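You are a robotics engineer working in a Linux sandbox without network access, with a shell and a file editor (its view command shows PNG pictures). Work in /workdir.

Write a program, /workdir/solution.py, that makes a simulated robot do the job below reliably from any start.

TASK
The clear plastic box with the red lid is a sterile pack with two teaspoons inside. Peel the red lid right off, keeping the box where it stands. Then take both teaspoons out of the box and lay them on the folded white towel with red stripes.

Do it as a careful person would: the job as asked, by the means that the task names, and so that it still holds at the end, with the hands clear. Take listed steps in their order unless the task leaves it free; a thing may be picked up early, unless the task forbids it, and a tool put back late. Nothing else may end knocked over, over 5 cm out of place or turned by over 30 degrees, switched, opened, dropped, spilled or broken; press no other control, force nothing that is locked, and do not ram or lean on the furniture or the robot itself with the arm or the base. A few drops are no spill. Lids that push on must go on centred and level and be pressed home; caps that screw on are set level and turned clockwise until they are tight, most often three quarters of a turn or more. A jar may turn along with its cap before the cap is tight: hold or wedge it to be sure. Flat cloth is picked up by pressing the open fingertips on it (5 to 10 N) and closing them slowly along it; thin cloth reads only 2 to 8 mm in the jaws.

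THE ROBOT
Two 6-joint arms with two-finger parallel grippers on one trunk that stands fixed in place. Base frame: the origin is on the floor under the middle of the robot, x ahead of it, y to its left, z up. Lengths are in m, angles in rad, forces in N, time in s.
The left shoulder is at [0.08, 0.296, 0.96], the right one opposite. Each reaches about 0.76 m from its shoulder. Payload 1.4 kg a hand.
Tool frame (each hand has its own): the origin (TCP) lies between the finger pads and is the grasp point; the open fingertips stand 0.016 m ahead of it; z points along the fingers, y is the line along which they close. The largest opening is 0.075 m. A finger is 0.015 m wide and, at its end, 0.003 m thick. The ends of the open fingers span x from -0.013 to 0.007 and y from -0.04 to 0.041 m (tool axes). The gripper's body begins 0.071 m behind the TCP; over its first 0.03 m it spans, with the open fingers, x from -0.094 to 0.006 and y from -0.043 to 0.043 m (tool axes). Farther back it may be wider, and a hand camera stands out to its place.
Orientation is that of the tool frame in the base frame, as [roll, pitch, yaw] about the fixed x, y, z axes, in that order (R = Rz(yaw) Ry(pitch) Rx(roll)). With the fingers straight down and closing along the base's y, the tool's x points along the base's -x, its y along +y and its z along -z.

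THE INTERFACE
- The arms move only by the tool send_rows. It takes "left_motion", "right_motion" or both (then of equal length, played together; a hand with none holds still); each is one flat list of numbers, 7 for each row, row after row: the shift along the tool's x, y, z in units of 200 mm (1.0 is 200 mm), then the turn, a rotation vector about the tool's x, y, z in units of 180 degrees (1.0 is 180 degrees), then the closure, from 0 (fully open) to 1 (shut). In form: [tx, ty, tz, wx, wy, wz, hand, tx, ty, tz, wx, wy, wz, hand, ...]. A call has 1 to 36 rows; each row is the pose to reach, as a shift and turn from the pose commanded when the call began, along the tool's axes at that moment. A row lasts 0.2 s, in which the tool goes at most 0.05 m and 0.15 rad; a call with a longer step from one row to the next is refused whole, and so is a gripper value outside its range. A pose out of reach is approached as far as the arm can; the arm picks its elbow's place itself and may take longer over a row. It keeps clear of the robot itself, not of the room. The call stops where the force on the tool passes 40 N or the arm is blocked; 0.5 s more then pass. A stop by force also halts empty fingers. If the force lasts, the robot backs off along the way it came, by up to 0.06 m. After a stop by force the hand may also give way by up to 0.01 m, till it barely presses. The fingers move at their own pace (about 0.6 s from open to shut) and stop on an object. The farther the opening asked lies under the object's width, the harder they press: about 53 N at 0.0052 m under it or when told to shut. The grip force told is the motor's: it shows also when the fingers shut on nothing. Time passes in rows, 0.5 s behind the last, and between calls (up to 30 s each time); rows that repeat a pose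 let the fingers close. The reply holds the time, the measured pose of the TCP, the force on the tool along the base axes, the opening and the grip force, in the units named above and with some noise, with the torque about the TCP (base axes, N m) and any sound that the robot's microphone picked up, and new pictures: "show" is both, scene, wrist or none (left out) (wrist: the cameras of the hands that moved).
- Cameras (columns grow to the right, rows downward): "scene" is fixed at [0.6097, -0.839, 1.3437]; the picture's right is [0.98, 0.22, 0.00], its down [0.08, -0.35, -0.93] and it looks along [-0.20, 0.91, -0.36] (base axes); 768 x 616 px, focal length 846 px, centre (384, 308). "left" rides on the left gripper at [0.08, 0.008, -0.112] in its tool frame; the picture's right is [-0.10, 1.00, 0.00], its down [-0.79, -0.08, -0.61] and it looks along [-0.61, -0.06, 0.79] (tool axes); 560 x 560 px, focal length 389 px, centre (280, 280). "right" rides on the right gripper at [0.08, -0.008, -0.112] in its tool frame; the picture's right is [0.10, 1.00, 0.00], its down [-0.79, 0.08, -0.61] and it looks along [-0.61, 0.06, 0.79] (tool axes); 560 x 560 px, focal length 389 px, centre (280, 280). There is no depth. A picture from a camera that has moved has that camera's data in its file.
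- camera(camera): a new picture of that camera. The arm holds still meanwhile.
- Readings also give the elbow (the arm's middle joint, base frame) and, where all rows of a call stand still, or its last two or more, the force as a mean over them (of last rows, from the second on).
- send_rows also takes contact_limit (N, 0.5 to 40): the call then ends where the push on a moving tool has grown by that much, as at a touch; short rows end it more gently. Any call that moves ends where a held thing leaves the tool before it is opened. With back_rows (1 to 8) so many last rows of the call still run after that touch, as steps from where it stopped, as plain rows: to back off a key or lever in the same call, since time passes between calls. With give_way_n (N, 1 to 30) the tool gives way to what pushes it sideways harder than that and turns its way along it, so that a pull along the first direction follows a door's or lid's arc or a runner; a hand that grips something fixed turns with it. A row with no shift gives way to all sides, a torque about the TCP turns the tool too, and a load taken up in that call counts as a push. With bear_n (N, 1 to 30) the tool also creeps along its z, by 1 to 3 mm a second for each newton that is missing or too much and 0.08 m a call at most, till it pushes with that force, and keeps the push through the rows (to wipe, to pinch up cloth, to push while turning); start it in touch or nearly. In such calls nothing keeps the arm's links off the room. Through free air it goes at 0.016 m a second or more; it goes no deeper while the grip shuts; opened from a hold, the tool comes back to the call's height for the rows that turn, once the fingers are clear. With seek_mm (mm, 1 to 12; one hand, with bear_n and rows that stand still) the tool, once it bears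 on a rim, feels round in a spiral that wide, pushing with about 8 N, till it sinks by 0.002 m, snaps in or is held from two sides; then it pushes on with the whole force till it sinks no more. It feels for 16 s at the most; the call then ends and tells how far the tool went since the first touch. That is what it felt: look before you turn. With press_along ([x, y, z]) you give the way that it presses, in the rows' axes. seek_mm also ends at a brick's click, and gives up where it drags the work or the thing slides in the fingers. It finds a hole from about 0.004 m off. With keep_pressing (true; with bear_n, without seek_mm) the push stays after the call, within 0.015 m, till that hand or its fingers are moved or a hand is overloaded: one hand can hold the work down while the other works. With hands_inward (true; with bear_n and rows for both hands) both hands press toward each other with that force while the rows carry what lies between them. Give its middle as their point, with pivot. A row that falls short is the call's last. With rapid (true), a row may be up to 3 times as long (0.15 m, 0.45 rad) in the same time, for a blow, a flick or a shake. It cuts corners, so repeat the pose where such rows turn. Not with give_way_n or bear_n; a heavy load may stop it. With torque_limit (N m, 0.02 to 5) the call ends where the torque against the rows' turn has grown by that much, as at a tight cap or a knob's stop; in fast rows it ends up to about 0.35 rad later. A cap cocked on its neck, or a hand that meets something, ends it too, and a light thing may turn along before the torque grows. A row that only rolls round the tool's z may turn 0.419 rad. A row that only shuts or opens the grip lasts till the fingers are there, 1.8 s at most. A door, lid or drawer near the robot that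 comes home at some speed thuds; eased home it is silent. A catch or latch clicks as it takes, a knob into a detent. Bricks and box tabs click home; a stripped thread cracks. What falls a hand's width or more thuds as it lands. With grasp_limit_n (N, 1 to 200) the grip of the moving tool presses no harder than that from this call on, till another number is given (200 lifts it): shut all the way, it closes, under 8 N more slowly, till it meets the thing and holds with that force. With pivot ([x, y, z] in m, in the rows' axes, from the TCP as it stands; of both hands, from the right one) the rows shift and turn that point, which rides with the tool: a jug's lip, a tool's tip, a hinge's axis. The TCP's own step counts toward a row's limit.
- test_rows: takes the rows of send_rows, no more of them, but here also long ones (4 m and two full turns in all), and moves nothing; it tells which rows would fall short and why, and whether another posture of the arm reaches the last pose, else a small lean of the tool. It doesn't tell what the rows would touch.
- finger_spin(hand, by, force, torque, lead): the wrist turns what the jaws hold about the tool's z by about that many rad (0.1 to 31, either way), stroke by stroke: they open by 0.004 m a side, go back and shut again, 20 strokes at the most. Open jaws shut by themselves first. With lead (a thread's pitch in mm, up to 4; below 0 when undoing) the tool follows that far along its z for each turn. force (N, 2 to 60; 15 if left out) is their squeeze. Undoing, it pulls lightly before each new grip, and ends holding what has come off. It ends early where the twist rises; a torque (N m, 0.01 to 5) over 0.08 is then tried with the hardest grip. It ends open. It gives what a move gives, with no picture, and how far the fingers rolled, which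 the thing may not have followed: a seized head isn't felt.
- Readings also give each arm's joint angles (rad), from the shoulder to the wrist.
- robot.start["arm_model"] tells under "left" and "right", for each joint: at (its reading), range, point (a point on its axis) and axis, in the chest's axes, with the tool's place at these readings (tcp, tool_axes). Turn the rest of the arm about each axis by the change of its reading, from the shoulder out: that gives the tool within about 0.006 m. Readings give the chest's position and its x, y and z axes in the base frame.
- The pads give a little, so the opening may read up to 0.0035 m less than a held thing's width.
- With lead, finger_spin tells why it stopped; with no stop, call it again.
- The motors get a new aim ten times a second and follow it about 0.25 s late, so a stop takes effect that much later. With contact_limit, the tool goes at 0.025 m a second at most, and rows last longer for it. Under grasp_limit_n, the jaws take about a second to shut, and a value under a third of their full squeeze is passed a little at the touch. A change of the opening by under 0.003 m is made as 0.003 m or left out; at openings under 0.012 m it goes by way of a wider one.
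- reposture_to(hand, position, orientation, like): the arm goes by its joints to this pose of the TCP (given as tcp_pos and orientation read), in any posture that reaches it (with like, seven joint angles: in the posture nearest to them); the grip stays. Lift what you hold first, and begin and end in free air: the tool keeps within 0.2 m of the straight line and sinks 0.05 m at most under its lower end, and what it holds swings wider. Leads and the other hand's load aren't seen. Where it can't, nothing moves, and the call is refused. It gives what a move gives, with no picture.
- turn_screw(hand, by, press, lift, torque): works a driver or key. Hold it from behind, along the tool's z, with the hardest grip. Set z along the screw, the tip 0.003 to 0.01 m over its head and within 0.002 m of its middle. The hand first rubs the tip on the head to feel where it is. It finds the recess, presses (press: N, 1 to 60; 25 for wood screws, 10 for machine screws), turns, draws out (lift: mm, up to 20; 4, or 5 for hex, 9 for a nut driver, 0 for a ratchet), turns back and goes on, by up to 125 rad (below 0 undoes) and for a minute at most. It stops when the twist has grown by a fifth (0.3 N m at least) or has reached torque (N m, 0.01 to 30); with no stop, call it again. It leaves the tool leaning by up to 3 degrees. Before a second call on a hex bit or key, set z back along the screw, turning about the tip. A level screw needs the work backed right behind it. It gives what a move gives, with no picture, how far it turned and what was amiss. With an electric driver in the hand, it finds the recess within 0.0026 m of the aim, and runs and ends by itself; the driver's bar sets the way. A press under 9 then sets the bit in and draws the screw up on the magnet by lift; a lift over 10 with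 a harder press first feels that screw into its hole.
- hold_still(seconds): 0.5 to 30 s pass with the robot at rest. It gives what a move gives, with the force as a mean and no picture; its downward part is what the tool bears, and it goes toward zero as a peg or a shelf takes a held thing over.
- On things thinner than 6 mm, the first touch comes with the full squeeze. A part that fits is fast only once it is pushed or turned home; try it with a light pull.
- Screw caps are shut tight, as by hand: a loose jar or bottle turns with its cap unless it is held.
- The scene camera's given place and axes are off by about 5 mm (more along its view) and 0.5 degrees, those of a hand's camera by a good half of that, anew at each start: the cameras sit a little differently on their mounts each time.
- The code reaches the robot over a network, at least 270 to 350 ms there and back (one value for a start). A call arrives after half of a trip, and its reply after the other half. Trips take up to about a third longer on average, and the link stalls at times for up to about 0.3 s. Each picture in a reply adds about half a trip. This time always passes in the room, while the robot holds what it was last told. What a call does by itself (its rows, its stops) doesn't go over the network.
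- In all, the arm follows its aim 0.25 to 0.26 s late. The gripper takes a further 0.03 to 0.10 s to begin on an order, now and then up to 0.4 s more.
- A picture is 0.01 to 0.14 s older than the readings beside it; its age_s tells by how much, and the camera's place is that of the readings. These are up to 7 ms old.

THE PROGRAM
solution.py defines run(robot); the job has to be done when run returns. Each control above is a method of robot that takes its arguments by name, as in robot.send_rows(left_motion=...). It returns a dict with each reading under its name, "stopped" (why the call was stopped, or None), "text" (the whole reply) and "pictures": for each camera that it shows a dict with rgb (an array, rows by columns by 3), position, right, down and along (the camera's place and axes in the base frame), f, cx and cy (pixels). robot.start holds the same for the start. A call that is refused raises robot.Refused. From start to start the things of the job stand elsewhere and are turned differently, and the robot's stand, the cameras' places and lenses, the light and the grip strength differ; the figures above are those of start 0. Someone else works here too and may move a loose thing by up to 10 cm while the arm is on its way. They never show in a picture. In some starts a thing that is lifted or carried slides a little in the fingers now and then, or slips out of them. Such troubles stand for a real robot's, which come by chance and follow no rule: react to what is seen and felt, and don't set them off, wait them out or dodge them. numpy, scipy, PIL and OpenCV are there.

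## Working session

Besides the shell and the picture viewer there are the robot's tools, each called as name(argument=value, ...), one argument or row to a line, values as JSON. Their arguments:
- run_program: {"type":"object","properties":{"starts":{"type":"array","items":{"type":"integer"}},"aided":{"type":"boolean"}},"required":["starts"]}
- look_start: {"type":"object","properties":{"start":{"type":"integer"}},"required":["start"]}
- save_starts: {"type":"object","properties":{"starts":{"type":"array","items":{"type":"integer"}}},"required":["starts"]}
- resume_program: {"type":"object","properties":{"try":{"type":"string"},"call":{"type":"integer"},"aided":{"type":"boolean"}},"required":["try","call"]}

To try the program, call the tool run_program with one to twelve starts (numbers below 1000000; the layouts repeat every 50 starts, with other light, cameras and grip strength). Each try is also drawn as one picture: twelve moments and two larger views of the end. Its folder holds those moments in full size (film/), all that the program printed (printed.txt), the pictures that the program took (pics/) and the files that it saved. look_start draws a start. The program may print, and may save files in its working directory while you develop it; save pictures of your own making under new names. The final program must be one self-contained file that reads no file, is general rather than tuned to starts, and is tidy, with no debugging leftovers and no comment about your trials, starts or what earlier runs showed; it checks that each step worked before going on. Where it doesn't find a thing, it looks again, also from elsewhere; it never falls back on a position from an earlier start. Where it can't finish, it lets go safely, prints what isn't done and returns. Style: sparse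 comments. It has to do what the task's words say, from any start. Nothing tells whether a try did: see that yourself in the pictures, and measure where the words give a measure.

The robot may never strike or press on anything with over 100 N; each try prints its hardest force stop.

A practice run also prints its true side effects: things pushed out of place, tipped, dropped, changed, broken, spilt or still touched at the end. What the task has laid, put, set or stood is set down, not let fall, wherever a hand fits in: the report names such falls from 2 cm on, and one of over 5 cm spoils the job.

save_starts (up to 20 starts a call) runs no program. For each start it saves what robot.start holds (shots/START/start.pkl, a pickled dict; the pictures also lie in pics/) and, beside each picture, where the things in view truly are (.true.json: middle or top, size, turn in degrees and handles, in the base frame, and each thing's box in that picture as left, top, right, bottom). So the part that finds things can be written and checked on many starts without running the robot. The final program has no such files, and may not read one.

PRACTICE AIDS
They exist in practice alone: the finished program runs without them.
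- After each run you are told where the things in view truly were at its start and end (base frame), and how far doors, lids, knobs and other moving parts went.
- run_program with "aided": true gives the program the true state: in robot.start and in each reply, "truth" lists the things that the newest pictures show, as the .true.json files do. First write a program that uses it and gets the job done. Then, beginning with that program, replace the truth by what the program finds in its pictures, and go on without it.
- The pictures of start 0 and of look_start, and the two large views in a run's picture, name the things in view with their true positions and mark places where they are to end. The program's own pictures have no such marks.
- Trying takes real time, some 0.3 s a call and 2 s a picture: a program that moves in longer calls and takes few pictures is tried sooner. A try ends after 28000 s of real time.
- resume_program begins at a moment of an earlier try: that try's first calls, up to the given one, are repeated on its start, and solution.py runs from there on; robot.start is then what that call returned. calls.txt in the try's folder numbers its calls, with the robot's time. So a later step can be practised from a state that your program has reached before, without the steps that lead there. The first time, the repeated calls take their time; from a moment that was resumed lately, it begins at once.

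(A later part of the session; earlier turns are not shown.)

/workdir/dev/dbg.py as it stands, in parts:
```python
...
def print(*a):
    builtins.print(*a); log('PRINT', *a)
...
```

run_program(
  starts=[403,407,411,415,419,423,427,431,435,439,441,444],
)

```text
start 403: the program ran to its end; ended at 204 s after 107 calls; force stops 0; side effects: none; picture: runs/073_start403/film.png
truly, at the start (base frame, m): food box middle [0.55, 0.13, 0.93], turned 0.0 degrees; teaspoon middle [0.55, 0.142, 0.912], turned 1.0 degrees; folded tea towel middle [0.472, -0.194, 0.908], turned -26.0 degrees; teaspoon middle [0.55, 0.118, 0.911], turned 1.0 degrees; lid middle [0.55, 0.13, 0.959], turned 0.0 degrees; cutlery drawer middle [0.623, 0.406, 0.726], slid to 0.0 (shut 0.0, open 0.42); turner middle [0.67, 0.233, 0.718], turned 0.0 degrees; cutlery tray middle [0.64, 0.49, 0.733], turned -90.0 degrees; wooden spoon middle [0.67, 0.295, 0.716], turned 0.0 degrees; mug middle [0.72, 0.315, 0.947], turned -150.0 degrees; crockery cupboard door middle [0.427, -0.182, 0.475], turned to 0.0 degrees (shut 0.0, open 100.0)
truly, at the end (base frame, m): food box middle [0.551, 0.132, 0.93], turned 1.0 degrees; teaspoon middle [0.458, -0.204, 0.924], turned -49.0 degrees; folded tea towel middle [0.472, -0.194, 0.908], turned -25.0 degrees; teaspoon middle [0.503, -0.167, 0.924], turned -52.0 degrees; mug middle [0.72, 0.315, 0.947], turned -150.0 degrees
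truly, parts that move: cutlery drawer slides from 0 (shut) to 420 (open) mm: 0 at the start, 0 to 0 on the way, 0 at the end; crockery cupboard door turns from 0 (shut) to 100 (open) degrees: 0 at the start, 0 to 0 on the way, 0 at the end; kettle switch turns from 0 (shut) to 14 (open) degrees: 0 at the start, 0 to 0 on the way, 0 at the end

start 407: the program ran to its end; ended at 200 s after 109 calls; force stops 0; side effects: none; picture: runs/073_start407/film.png
truly, at the start (base frame, m): food box middle [0.5, 0.08, 0.93], turned 0.0 degrees; teaspoon middle [0.5, 0.092, 0.912], turned 1.0 degrees; folded tea towel middle [0.444, -0.088, 0.908], turned 82.0 degrees; teaspoon middle [0.5, 0.068, 0.911], turned 1.0 degrees; lid middle [0.5, 0.08, 0.959], turned 0.0 degrees; cutlery drawer middle [0.573, 0.356, 0.726], slid to 0.0 (shut 0.0, open 0.42); mug middle [0.67, 0.265, 0.947], turned -150.0 degrees; mug middle [0.68, 0.14, 0.947], turned 160.0 degrees; crockery cupboard door middle [0.377, -0.232, 0.475], turned to 0.0 degrees (shut 0.0, open 100.0)
truly, at the end (base frame, m): food box middle [0.502, 0.077, 0.93], turned -3.0 degrees; teaspoon middle [0.421, -0.095, 0.924], turned -43.0 degrees; folded tea towel middle [0.444, -0.088, 0.908], turned 82.0 degrees; teaspoon middle [0.453, -0.074, 0.924], turned -47.0 degrees; lid middle [0.525, -0.308, 0.918], turned -101.0 degrees; mug middle [0.67, 0.265, 0.947], turned -150.0 degrees; cutlery drawer middle [0.573, 0.356, 0.726], slid to 0.0 (shut 0.0, open 0.42); side plate middle [0.72, 0.435, 0.91], turned -90.0 degrees
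truly, parts that move: cutlery drawer slides from 0 (shut) to 420 (open) mm: 0 at the start, 0 to 0 on the way, 0 at the end; crockery cupboard door turns from 0 (shut) to 100 (open) degrees: 0 at the start, 0 to 0 on the way, 0 at the end

start 411: the program ran to its end; ended at 212 s after 107 calls; force stops 0; side effects: none; picture: runs/073_start411/film.png
truly, at the start (base frame, m): food box middle [0.5, 0.18, 0.93], turned 0.0 degrees; teaspoon middle [0.5, 0.192, 0.912], turned 1.0 degrees; folded tea towel middle [0.48, -0.174, 0.908], turned 65.0 degrees; teaspoon middle [0.5, 0.168, 0.911], turned 1.0 degrees; lid middle [0.5, 0.18, 0.959], turned 0.0 degrees; cutlery drawer middle [0.573, 0.456, 0.726], slid to 0.0 (shut 0.0, open 0.42); mug middle [0.67, 0.365, 0.947], turned -150.0 degrees; mug middle [0.68, 0.24, 0.947], turned 160.0 degrees
truly, at the end (base frame, m): food box middle [0.498, 0.183, 0.93], turned -1.0 degrees; teaspoon middle [0.456, -0.181, 0.924], turned -48.0 degrees; folded tea towel middle [0.48, -0.174, 0.908], turned 65.0 degrees; teaspoon middle [0.491, -0.16, 0.924], turned -62.0 degrees; mug middle [0.67, 0.365, 0.947], turned -150.0 degrees; mug middle [0.68, 0.24, 0.947], turned 160.0 degrees; side plate middle [0.72, 0.535, 0.91], turned -90.0 degrees
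truly, parts that move: cutlery drawer slides from 0 (shut) to 420 (open) mm: 0 at the start, 0 to 0 on the way, 0 at the end; kettle switch turns from 0 (shut) to 14 (open) degrees: 0 at the start, 0 to 0 on the way, 0 at the end

start 415: the program ran to its end; ended at 196 s after 104 calls; force stops 0; side effects: none; picture: runs/073_start415/film.png
truly, at the start (base frame, m): food box middle [0.55, 0.13, 0.93], turned 0.0 degrees; teaspoon middle [0.55, 0.142, 0.912], turned 1.0 degrees; folded tea towel middle [0.526, -0.029, 0.908], turned 98.0 degrees; teaspoon middle [0.55, 0.118, 0.911], turned 1.0 degrees; lid middle [0.55, 0.13, 0.959], turned 0.0 degrees; cutlery drawer middle [0.623, 0.406, 0.726], slid to 0.0 (shut 0.0, open 0.42); cutlery tray middle [0.64, 0.49, 0.733], turned -90.0 degrees; mug middle [0.72, 0.315, 0.947], turned -150.0 degrees; crockery cupboard door middle [0.427, -0.182, 0.475], turned to 0.0 degrees (shut 0.0, open 100.0)
truly, at the end (base frame, m): food box middle [0.546, 0.13, 0.93], turned -3.0 degrees; teaspoon middle [0.502, -0.036, 0.924], turned -35.0 degrees; folded tea towel middle [0.528, -0.03, 0.908], turned 98.0 degrees; teaspoon middle [0.532, -0.01, 0.924], turned -38.0 degrees; lid middle [0.554, -0.218, 0.918], turned -19.0 degrees; mug middle [0.72, 0.315, 0.947], turned -150.0 degrees
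truly, parts that move: cutlery drawer slides from 0 (shut) to 420 (open) mm: 0 at the start, 0 to 0 on the way, 0 at the end; crockery cupboard door turns from 0 (shut) to 100 (open) degrees: 0 at the start, 0 to 0 on the way, 0 at the end

start 419: the program ran to its end; ended at 207 s after 109 calls; force stops 0; side effects: none; picture: runs/073_start419/film.png
truly, at the start (base frame, m): food box middle [0.5, 0.08, 0.93], turned 0.0 degrees; teaspoon middle [0.5, 0.092, 0.912], turned 1.0 degrees; folded tea towel middle [0.519, -0.094, 0.908], turned -93.0 degrees; teaspoon middle [0.5, 0.068, 0.911], turned 1.0 degrees; cutlery drawer middle [0.573, 0.356, 0.726], slid to 0.0 (shut 0.0, open 0.42); lid middle [0.5, 0.08, 0.959], turned 0.0 degrees; crockery cupboard door middle [0.377, -0.232, 0.475], turned to 0.0 degrees (shut 0.0, open 100.0)
truly, at the end (base frame, m): food box middle [0.513, 0.076, 0.93], turned 2.0 degrees; teaspoon middle [0.495, -0.097, 0.924], turned -38.0 degrees; folded tea towel middle [0.52, -0.095, 0.908], turned -93.0 degrees; teaspoon middle [0.53, -0.061, 0.924], turned -33.0 degrees; lid middle [0.517, -0.29, 0.918], turned -32.0 degrees; cutlery drawer middle [0.573, 0.356, 0.726], slid to 0.0 (shut 0.0, open 0.42); side plate middle [0.72, 0.435, 0.91], turned -90.0 degrees
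truly, parts that move: cutlery drawer slides from 0 (shut) to 420 (open) mm: 0 at the start, 0 to 0 on the way, 0 at the end; crockery cupboard door turns from 0 (shut) to 100 (open) degrees: 0 at the start, 0 to 0 on the way, 0 at the end; kettle switch turns from 0 (shut) to 14 (open) degrees: 0 at the start, 0 to 0 on the way, 0 at the end

start 423: the program ran to its end; ended at 400 s after 222 calls; force stops 0; side effects: none; picture: runs/073_start423/film.png
truly, at the start (base frame, m): food box middle [0.55, 0.18, 0.93], turned 0.0 degrees; teaspoon middle [0.55, 0.192, 0.912], turned 1.0 degrees; folded tea towel middle [0.487, -0.1, 0.908], turned -40.0 degrees; teaspoon middle [0.55, 0.168, 0.911], turned 1.0 degrees; lid middle [0.55, 0.18, 0.959], turned 0.0 degrees; cutlery drawer middle [0.623, 0.456, 0.726], slid to 0.0 (shut 0.0, open 0.42); turner middle [0.67, 0.283, 0.718], turned 0.0 degrees; wooden spoon middle [0.67, 0.345, 0.716], turned 0.0 degrees; mug middle [0.72, 0.365, 0.947], turned -150.0 degrees; mug middle [0.73, 0.24, 0.947], turned 160.0 degrees; cutlery tray middle [0.64, 0.54, 0.733], turned -90.0 degrees
truly, at the end (base frame, m): food box middle [0.559, 0.183, 0.93], turned 0.0 degrees; teaspoon middle [0.471, -0.11, 0.924], turned -28.0 degrees; folded tea towel middle [0.489, -0.102, 0.908], turned -40.0 degrees; teaspoon middle [0.504, -0.076, 0.924], turned -40.0 degrees; mug middle [0.72, 0.365, 0.947], turned -150.0 degrees
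truly, parts that move: cutlery drawer slides from 0 (shut) to 420 (open) mm: 0 at the start, 0 to 0 on the way, 0 at the end; kettle switch turns from 0 (shut) to 14 (open) degrees: 0 at the start, 0 to 0 on the way, 0 at the end

start 427: the program ran to its end; ended at 202 s after 107 calls; force stops 0; side effects: none; picture: runs/073_start427/film.png
truly, at the start (base frame, m): food box middle [0.55, 0.08, 0.93], turned 0.0 degrees; teaspoon middle [0.55, 0.092, 0.912], turned 1.0 degrees; folded tea towel middle [0.579, -0.14, 0.908], turned 124.0 degrees; teaspoon middle [0.55, 0.068, 0.911], turned 1.0 degrees; lid middle [0.55, 0.08, 0.959], turned 0.0 degrees; cutlery drawer middle [0.623, 0.356, 0.726], slid to 0.0 (shut 0.0, open 0.42); cutlery tray middle [0.64, 0.44, 0.733], turned -90.0 degrees; mug middle [0.72, 0.265, 0.947], turned -150.0 degrees; crockery cupboard door middle [0.427, -0.232, 0.475], turned to 0.0 degrees (shut 0.0, open 100.0)
truly, at the end (base frame, m): food box middle [0.549, 0.078, 0.93], turned -1.0 degrees; teaspoon middle [0.552, -0.148, 0.924], turned -38.0 degrees; folded tea towel middle [0.579, -0.14, 0.908], turned 124.0 degrees; teaspoon middle [0.595, -0.116, 0.924], turned -44.0 degrees; lid middle [0.571, -0.39, 0.918], turned -112.0 degrees; mug middle [0.72, 0.265, 0.947], turned -150.0 degrees; cutlery drawer middle [0.623, 0.356, 0.726], slid to 0.0 (shut 0.0, open 0.42)
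truly, parts that move: cutlery drawer slides from 0 (shut) to 420 (open) mm: 0 at the start, 0 to 0 on the way, 0 at the end; crockery cupboard door turns from 0 (shut) to 100 (open) degrees: 0 at the start, 0 to 0 on the way, 0 at the end; kettle switch turns from 0 (shut) to 14 (open) degrees: 0 at the start, 0 to 0 on the way, 0 at the end

start 431: the program ran to its end; ended at 201 s after 105 calls; force stops 0; side effects: none; picture: runs/073_start431/film.png
truly, at the start (base frame, m): food box middle [0.5, 0.08, 0.93], turned 0.0 degrees; teaspoon middle [0.5, 0.092, 0.912], turned 1.0 degrees; folded tea towel middle [0.492, -0.117, 0.908], turned -106.0 degrees; teaspoon middle [0.5, 0.068, 0.911], turned 1.0 degrees; cutlery drawer middle [0.573, 0.356, 0.726], slid to 0.0 (shut 0.0, open 0.42); lid middle [0.5, 0.08, 0.959], turned 0.0 degrees; mug middle [0.67, 0.265, 0.947], turned -150.0 degrees; side plate middle [0.72, 0.435, 0.91], turned -90.0 degrees; crockery cupboard door middle [0.377, -0.232, 0.475], turned to 0.0 degrees (shut 0.0, open 100.0)
truly, at the end (base frame, m): food box middle [0.497, 0.079, 0.93], turned 1.0 degrees; teaspoon middle [0.461, -0.122, 0.924], turned -44.0 degrees; folded tea towel middle [0.492, -0.117, 0.908], turned -106.0 degrees; teaspoon middle [0.497, -0.103, 0.924], turned -47.0 degrees; lid middle [0.509, -0.322, 0.918], turned -30.0 degrees; mug middle [0.67, 0.265, 0.947], turned -150.0 degrees; cutlery drawer middle [0.573, 0.356, 0.726], slid to 0.0 (shut 0.0, open 0.42); side plate middle [0.72, 0.435, 0.91], turned -90.0 degrees; tumbler middle [0.7, 0.595, 0.946], turned -90.0 degrees
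truly, parts that move: cutlery drawer slides from 0 (shut) to 420 (open) mm: 0 at the start, 0 to 0 on the way, 0 at the end; crockery cupboard door turns from 0 (shut) to 100 (open) degrees: 0 at the start, 0 to 0 on the way, 0 at the end

start 435: the program ran to its end; ended at 202 s after 108 calls; force stops 0; side effects: none; picture: runs/073_start435/film.png
truly, at the start (base frame, m): food box middle [0.55, 0.13, 0.93], turned 0.0 degrees; teaspoon middle [0.55, 0.142, 0.912], turned 1.0 degrees; folded tea towel middle [0.515, -0.2, 0.908], turned -2.0 degrees; teaspoon middle [0.55, 0.118, 0.911], turned 1.0 degrees; lid middle [0.55, 0.13, 0.959], turned 0.0 degrees; cutlery drawer middle [0.623, 0.406, 0.726], slid to 0.0 (shut 0.0, open 0.42); mug middle [0.72, 0.315, 0.947], turned -150.0 degrees; crockery cupboard door middle [0.427, -0.182, 0.475], turned to 0.0 degrees (shut 0.0, open 100.0)
truly, at the end (base frame, m): food box middle [0.549, 0.128, 0.93], turned -2.0 degrees; teaspoon middle [0.494, -0.206, 0.924], turned -47.0 degrees; folded tea towel middle [0.515, -0.2, 0.908], turned -2.0 degrees; teaspoon middle [0.524, -0.185, 0.924], turned -59.0 degrees; mug middle [0.72, 0.315, 0.947], turned -150.0 degrees
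truly, parts that move: cutlery drawer slides from 0 (shut) to 420 (open) mm: 0 at the start, 0 to 0 on the way, 0 at the end; crockery cupboard door turns from 0 (shut) to 100 (open) degrees: 0 at the start, 0 to 0 on the way, 0 at the end; kettle switch turns from 0 (shut) to 14 (open) degrees: 0 at the start, 0 to 0 on the way, 0 at the end

start 439: the program ran to its end; ended at 194 s after 105 calls; force stops 0; side effects: none; picture: runs/073_start439/film.png
truly, at the start (base frame, m): food box middle [0.55, 0.08, 0.93], turned 0.0 degrees; teaspoon middle [0.55, 0.092, 0.912], turned 1.0 degrees; folded tea towel middle [0.491, -0.103, 0.908], turned 91.0 degrees; teaspoon middle [0.55, 0.068, 0.911], turned 1.0 degrees; lid middle [0.55, 0.08, 0.959], turned 0.0 degrees; cutlery drawer middle [0.623, 0.356, 0.726], slid to 0.0 (shut 0.0, open 0.42); cutlery tray middle [0.64, 0.44, 0.733], turned -90.0 degrees; mug middle [0.72, 0.265, 0.947], turned -150.0 degrees; crockery cupboard door middle [0.427, -0.232, 0.475], turned to 0.0 degrees (shut 0.0, open 100.0)
truly, at the end (base frame, m): food box middle [0.55, 0.082, 0.93], turned -1.0 degrees; teaspoon middle [0.468, -0.115, 0.924], turned -43.0 degrees; folded tea towel middle [0.492, -0.104, 0.908], turned 91.0 degrees; teaspoon middle [0.499, -0.087, 0.924], turned -46.0 degrees; lid middle [0.559, -0.315, 0.918], turned -89.0 degrees; mug middle [0.72, 0.265, 0.947], turned -150.0 degrees
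truly, parts that move: cutlery drawer slides from 0 (shut) to 420 (open) mm: 0 at the start, 0 to 0 on the way, 0 at the end; crockery cupboard door turns from 0 (shut) to 100 (open) degrees: 0 at the start, 0 to 0 on the way, 0 at the end

start 441: the program ran to its end; ended at 212 s after 113 calls; force stops 0; side effects: none; picture: runs/073_start441/film.png
truly, at the start (base frame, m): food box middle [0.5, 0.08, 0.93], turned 0.0 degrees; teaspoon middle [0.5, 0.092, 0.912], turned 1.0 degrees; folded tea towel middle [0.543, -0.088, 0.908], turned -180.0 degrees; teaspoon middle [0.5, 0.068, 0.911], turned 1.0 degrees; cutlery drawer middle [0.573, 0.356, 0.726], slid to 0.0 (shut 0.0, open 0.42); lid middle [0.5, 0.08, 0.959], turned 0.0 degrees; mug middle [0.67, 0.265, 0.947], turned -150.0 degrees; side plate middle [0.72, 0.435, 0.91], turned -90.0 degrees; crockery cupboard door middle [0.377, -0.232, 0.475], turned to 0.0 degrees (shut 0.0, open 100.0)
truly, at the end (base frame, m): food box middle [0.497, 0.084, 0.93], turned 0.0 degrees; teaspoon middle [0.526, -0.099, 0.924], turned -37.0 degrees; folded tea towel middle [0.543, -0.088, 0.908], turned -180.0 degrees; teaspoon middle [0.559, -0.072, 0.924], turned -40.0 degrees; lid middle [0.518, -0.313, 0.918], turned -110.0 degrees; mug middle [0.67, 0.265, 0.947], turned -150.0 degrees; cutlery drawer middle [0.573, 0.356, 0.726], slid to 0.0 (shut 0.0, open 0.42); side plate middle [0.72, 0.435, 0.91], turned -90.0 degrees; tumbler middle [0.7, 0.595, 0.946], turned -90.0 degrees
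truly, parts that move: cutlery drawer slides from 0 (shut) to 420 (open) mm: 0 at the start, 0 to 0 on the way, 0 at the end; crockery cupboard door turns from 0 (shut) to 100 (open) degrees: 0 at the start, 0 to 0 on the way, 0 at the end; kettle switch turns from 0 (shut) to 14 (open) degrees: 0 at the start, 0 to 0 on the way, 0 at the end

start 444: the program ran to its end; ended at 257 s after 123 calls; force stops 0; side effects: none; picture: runs/073_start444/film.png
truly, at the start (base frame, m): food box middle [0.55, 0.18, 0.93], turned 0.0 degrees; teaspoon middle [0.55, 0.192, 0.912], turned 1.0 degrees; folded tea towel middle [0.482, -0.172, 0.908], turned -12.0 degrees; teaspoon middle [0.55, 0.168, 0.911], turned 1.0 degrees; lid middle [0.55, 0.18, 0.959], turned 0.0 degrees; cutlery drawer middle [0.623, 0.456, 0.726], slid to 0.0 (shut 0.0, open 0.42); mug middle [0.72, 0.365, 0.947], turned -150.0 degrees; mug middle [0.73, 0.24, 0.947], turned 160.0 degrees
truly, at the end (base frame, m): food box middle [0.545, 0.182, 0.93], turned -3.0 degrees; teaspoon middle [0.461, -0.18, 0.924], turned -54.0 degrees; folded tea towel middle [0.482, -0.172, 0.908], turned -12.0 degrees; teaspoon middle [0.489, -0.146, 0.924], turned -49.0 degrees; mug middle [0.72, 0.365, 0.947], turned -150.0 degrees
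truly, parts that move: cutlery drawer slides from 0 (shut) to 420 (open) mm: 0 at the start, 0 to 0 on the way, 0 at the end; kettle switch turns from 0 (shut) to 14 (open) degrees: 0 at the start, 0 to 0 on the way, 0 at the end
```

```bash
cd /workdir && cp solution.py old/sol_073.py && cp -r src old/src_073 && python3 - <<'E'
from PIL import Image, ImageDraw
import glob,os
ds=sorted(glob.glob('runs/073_start*'))
o=Image.new('RGB',(4*420,3*300))
for i,d in enumerate(ds):
    f=sorted(glob.glob(d+'/film/*.png'))[-1]
    im=Image.open(f).convert('RGB'); w,h=im.size
    im=im.crop((int(w*0.1),int(h*0.2),w,h)).resize((420,300)); ImageDraw.Draw(im).text((4,4),d[-3:],fill=(255,255,0)); o.paste(im,((i%4)*420,(i//4)*300))
o.save('/tmp/m.png')
o=Image.new('RGB',(5*336,160))
for i,s in enumerate((403,411,423,435,444)):
    import numpy as np
    best=None
    for f in sorted(glob.glob(f'runs/073_start{s}/pics/*_right.png'))[::-1]:
        a=np.array(Image.open(f).convert('RGB')).astype(int)[:240]
        red=((a[...,0]>1.7*a[...,1])&(a[...,0]>80)).mean()
        if red>0.12: best=f;break
    im=Image.open(best).convert('RGB').crop((0,0,560,266)).resize((336,160)); ImageDraw.Draw(im).text((4,4),f'{s} {os.path.basename(best)}',fill=(255,255,0)); o.paste(im,(i*336,0))
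o.save('/tmp/n.png')
E
cat runs/073_start*/printed.txt
```

```text
Traceback (most recent call last):
AttributeError: 'NoneType' object has no attribute 'seek'

During handling of the above exception, another exception occurred:

Traceback (most recent call last):
  File "<stdin>", line 18, in <module>
AttributeError: 'NoneType' object has no attribute 'read'
```

View /tmp/m.png

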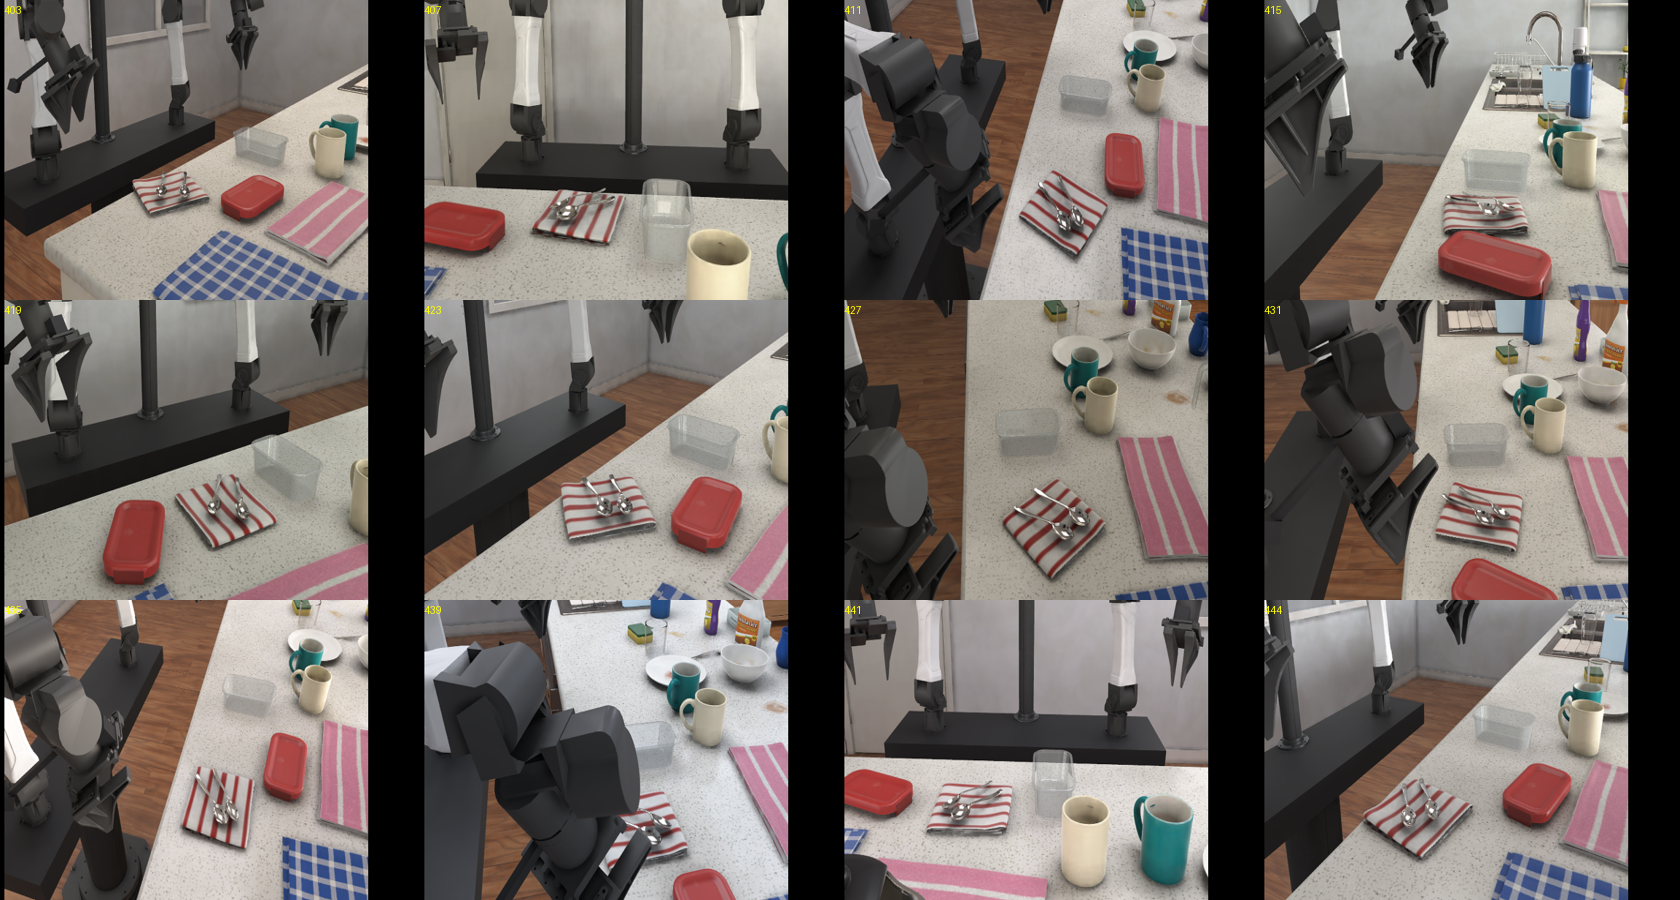

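View /tmp/n.png

```text
The path /tmp/n.png does not exist. Please provide a valid path.
```

View /workdir/runs/073_start423/film.png

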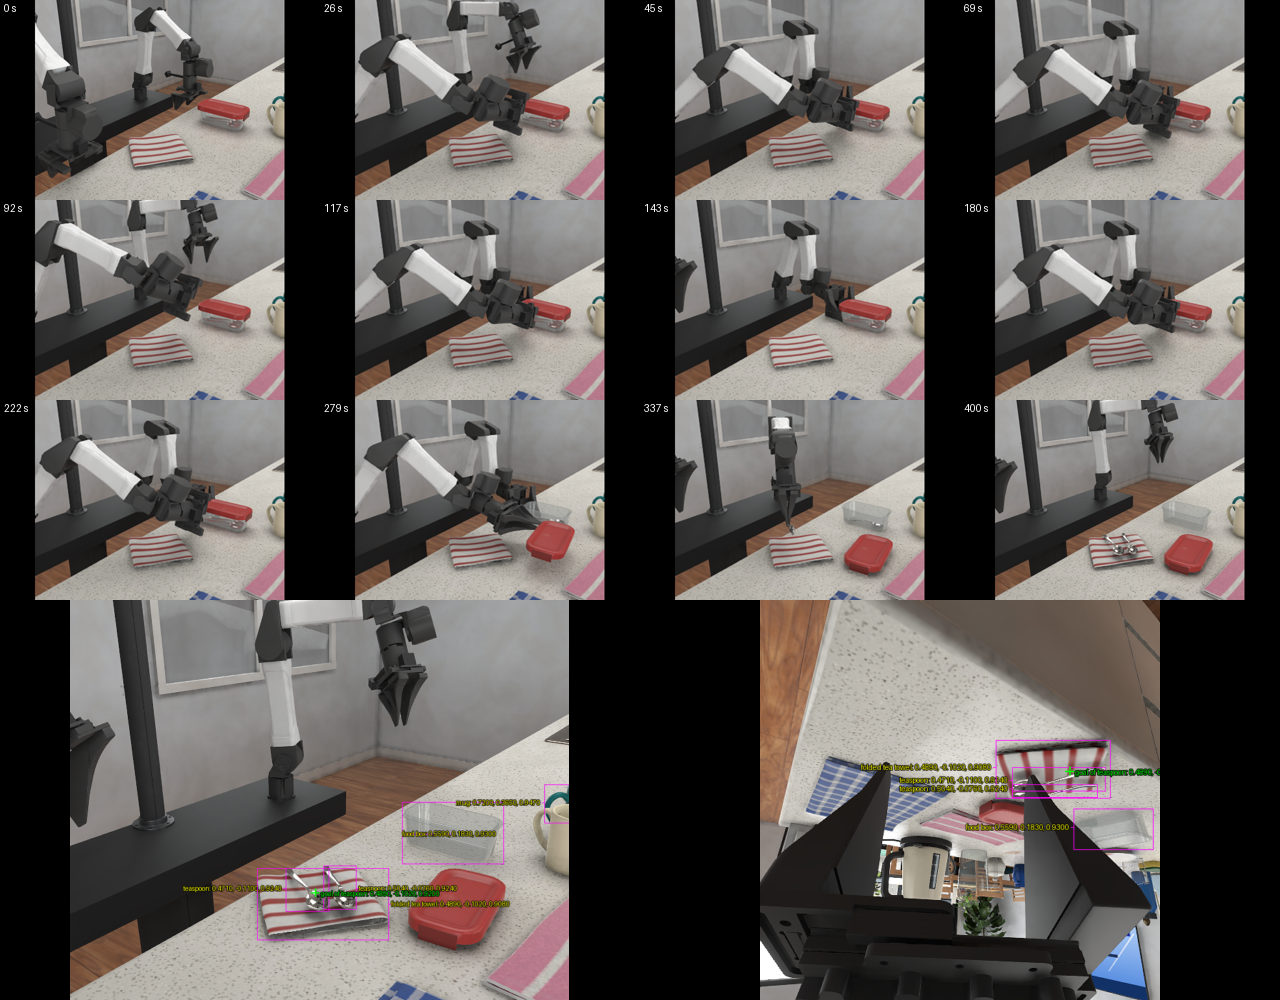

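View /workdir/runs/073_start444/film.png

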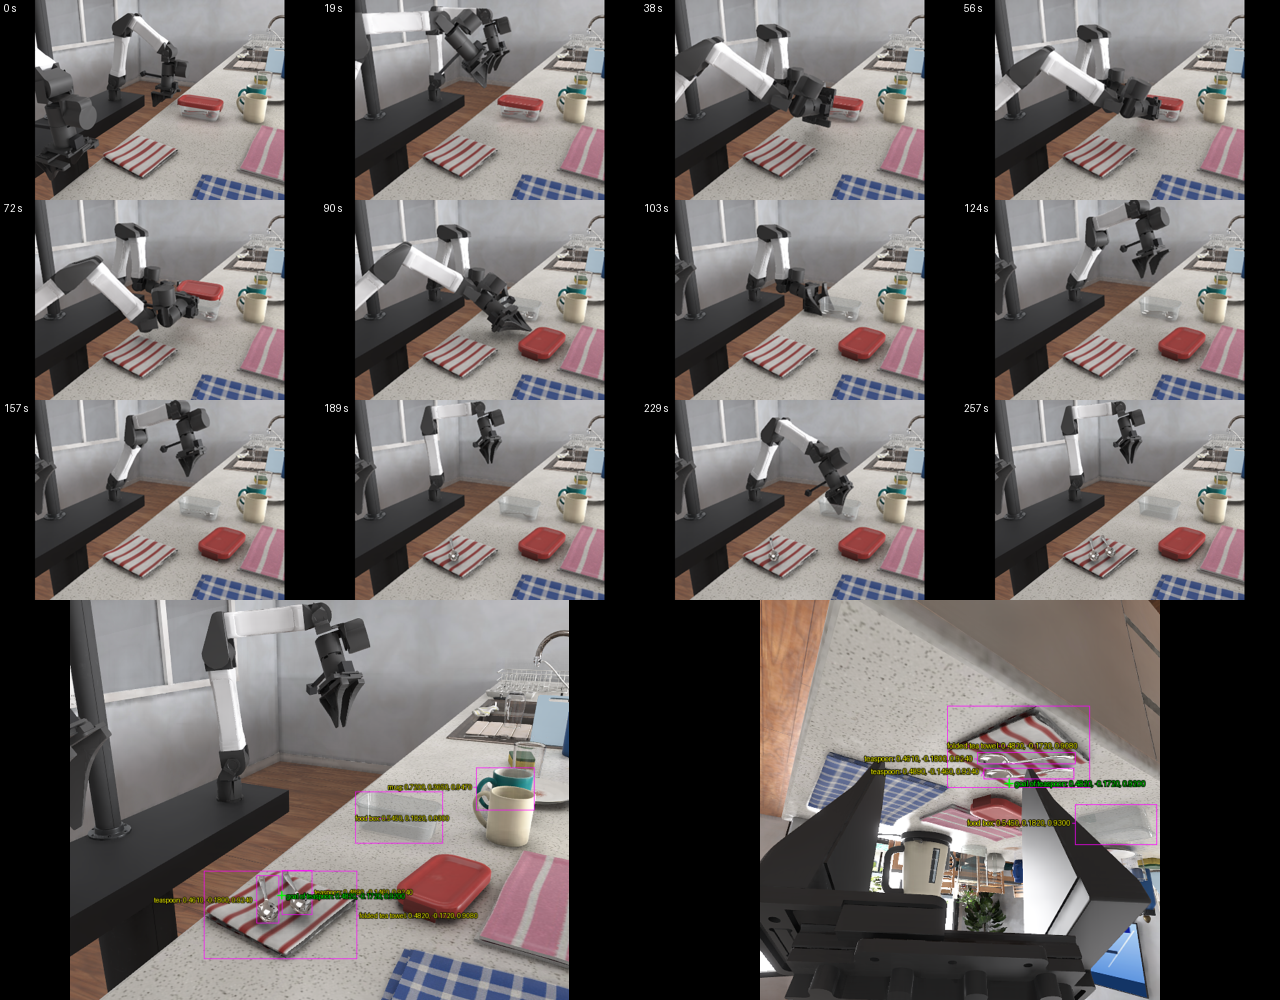

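```bash
cd /workdir && python3 - <<'E'
from PIL import Image, ImageDraw
import glob,os
for d in sorted(glob.glob('runs/073_start*')):
    fs=sorted(glob.glob(d+'/pics/*.png'))
    print(d[-3:], len(fs), 'scene', [os.path.basename(f)[:3] for f in fs if 'scene' in f], ''.join(os.path.basename(f)[4] for f in fs))
ims=[]
for s,n in ((444,18),(423,12)):
    for f in sorted(glob.glob(f'runs/073_start{s}/pics/*.png'))[-n:]:
        im=Image.open(f).convert('RGB').crop((0,0,560,280)).resize((280,140)); ImageDraw.Draw(im).text((2,2),f'{s} '+os.path.basename(f),fill=(255,0,255)); ims.append(im)
o=Image.new('RGB',(6*280,5*140))
for i,im in enumerate(ims): o.paste(im,((i%6)*280,(i//6)*140))
o.save('/tmp/n.png')
E
sed -n '74,105p' runs/073_start444/calls.txt | tr '\n' ';'; echo; sed -n '74,105p' runs/073_start435/calls.txt | tr '\n' ';'
```

```text
403 26 scene ['000'] lrslrrrrrrrllrrrrllllrlllr
407 26 scene ['000'] lrslrrrrrrrllrrrrllllrlllr
411 27 scene ['000'] lrslrrrrrrrrllrrrrllllrlllr
415 26 scene ['000'] lrslrrrrrrrllrrrrllllrlllr
419 27 scene ['000'] lrslrrrrrrrrllrrrrllllrlllr
423 53 scene ['000', '065', '114', '146'] lrslrrrrrrrllrrrsrrrllrrrsrrrllrrrsrrrllrrrrllllrlllr
427 26 scene ['000'] lrslrrrrrrrllrrrrllllrlllr
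431 26 scene ['000'] lrslrrrrrrrllrrrrllllrlllr
435 26 scene ['000'] lrslrrrrrrrllrrrrllllrlllr
439 26 scene ['000'] lrslrrrrrrrllrrrrllllrlllr
441 26 scene ['000'] lrslrrrrrrrllrrrrllllrlllr
444 33 scene ['000'] lrslrrrrrrrllrrrrrllllllllrlllllr
74 129.5 s send_rows;75 129.8 s camera;76 132.8 s send_rows;77 134.9 s send_rows;78 137.2 s send_rows;79 139.7 s send_rows;80 141.6 s send_rows;81 141.9 s camera;82 144.5 s send_rows;83 144.8 s camera;84 157.1 s send_rows;85 157.4 s camera;86 161.8 s send_rows;87 162.2 s camera;88 165.1 s send_rows;89 167.3 s send_rows;90 169.7 s send_rows;91 172.4 s send_rows;92 176.5 s send_rows;93 176.9 s camera;94 178.6 s send_rows;95 180.8 s send_rows;96 182.2 s send_rows;97 184.1 s send_rows;98 189.2 s send_rows;99 191.9 s send_rows;100 192.2 s camera;101 197.5 s send_rows;102 200.3 s send_rows;103 200.7 s camera;104 203.3 s send_rows;105 203.6 s camera;
74 124.6 s camera;75 128.0 s send_rows;76 128.3 s camera;77 131.3 s send_rows;78 133.3 s send_rows;79 135.7 s send_rows;80 138.3 s send_rows;81 142.2 s send_rows;82 142.4 s camera;83 144.3 s send_rows;84 146.7 s send_rows;85 148.1 s send_rows;86 149.7 s send_rows;87 154.8 s send_rows;88 157.2 s send_rows;89 157.5 s camera;90 161.3 s send_rows;91 164.1 s send_rows;92 164.4 s camera;93 167.8 s send_rows;94 168.1 s camera;95 171.2 s send_rows;96 173.2 s send_rows;97 175.7 s send_rows;98 178.4 s send_rows;99 182.0 s send_rows;100 182.3 s camera;101 184.2 s send_rows;102 186.9 s send_rows;103 188.3 s send_rows;104 189.9 s send_rows;105 195.0 s send_rows;
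```

View /tmp/n.png

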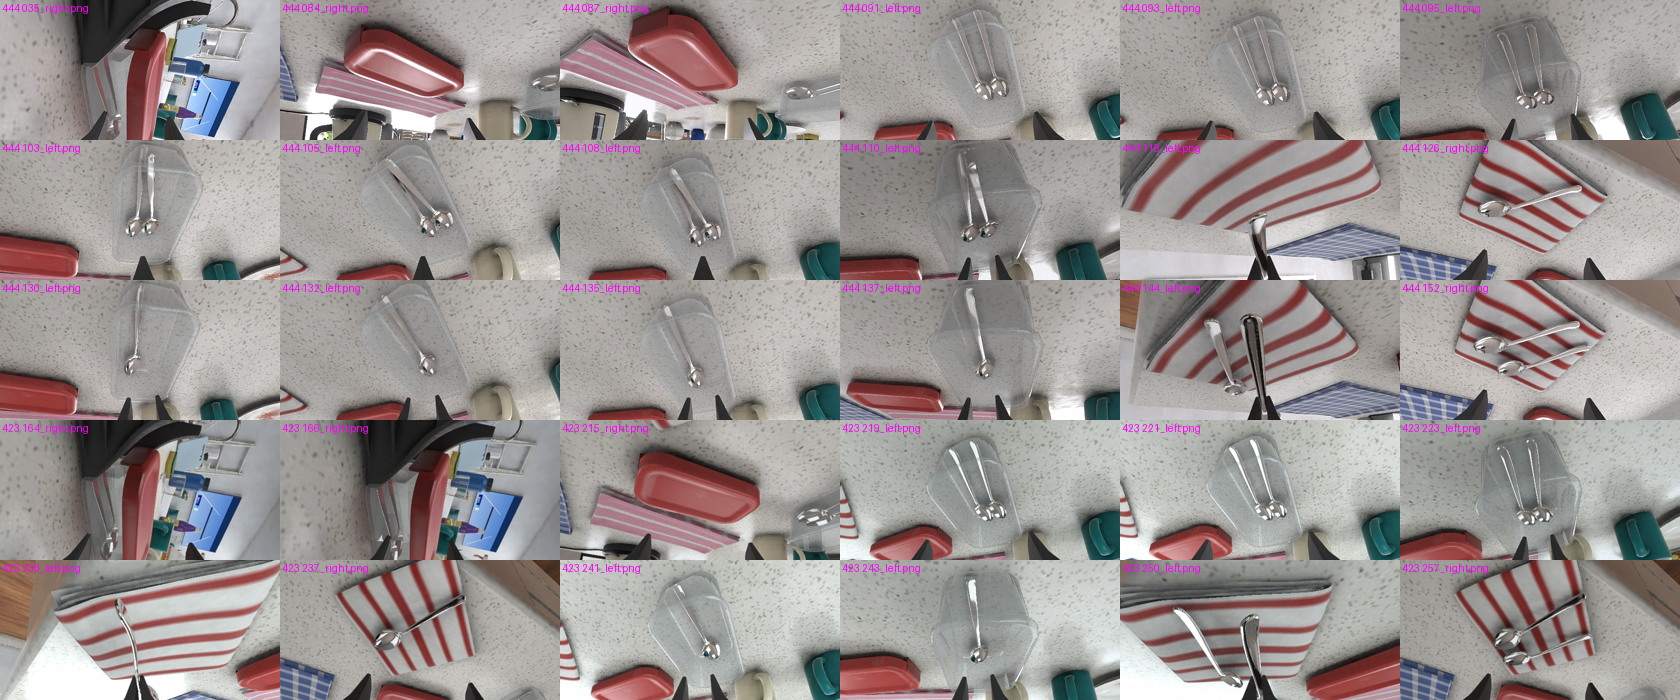

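```bash
cd /workdir && cmp solution.py runs/073_start444/solution.py && echo identical; grep -n "open(\|print(\|truth\|pickle\|import " solution.py; wc -l solution.py; grep -n "#" solution.py | cut -c1-140
```

```text
identical
2:import re
3:from itertools import product
5:import cv2
6:import numpy as np
7:from scipy.ndimage import gaussian_filter, map_coordinates
8:from scipy.optimize import least_squares
9:from scipy.spatial.transform import Rotation
1249:        print(f'Not done: {lid}{2 - len(job.laid)} of 2 teaspoons are not on the towel ({trouble}).')
1253:        print(f'Not done: the hands may not be clear ({trouble}).')
1253 solution.py
21:# Geometry
87:# Pictures
141:# The lid and its box
254:# The towel
274:# The open fingertips in the left hand's picture; the right one's is its mirror image
302:# The counter
315:# The spoons; a spoon's place is (x, y, yaw), with the bowl ahead
316:# Its lie tells whether it is upturned, and how high its bowl and its end are propped
442:# The arms
445:LEAST_BEND = 0.75  # a straighter elbow reads its friction as a great force
709:# The job
724:    # Looking
737:            if attempt == 2:  # a joint may be at its end on the straight way
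810:    # The lid
1006:            self.loose |= attempt > 1  # a pop may go unheard
1022:    # The spoons
1115:        if lie == FACE_DOWN:  # its handle clears the floor only behind the middle
```

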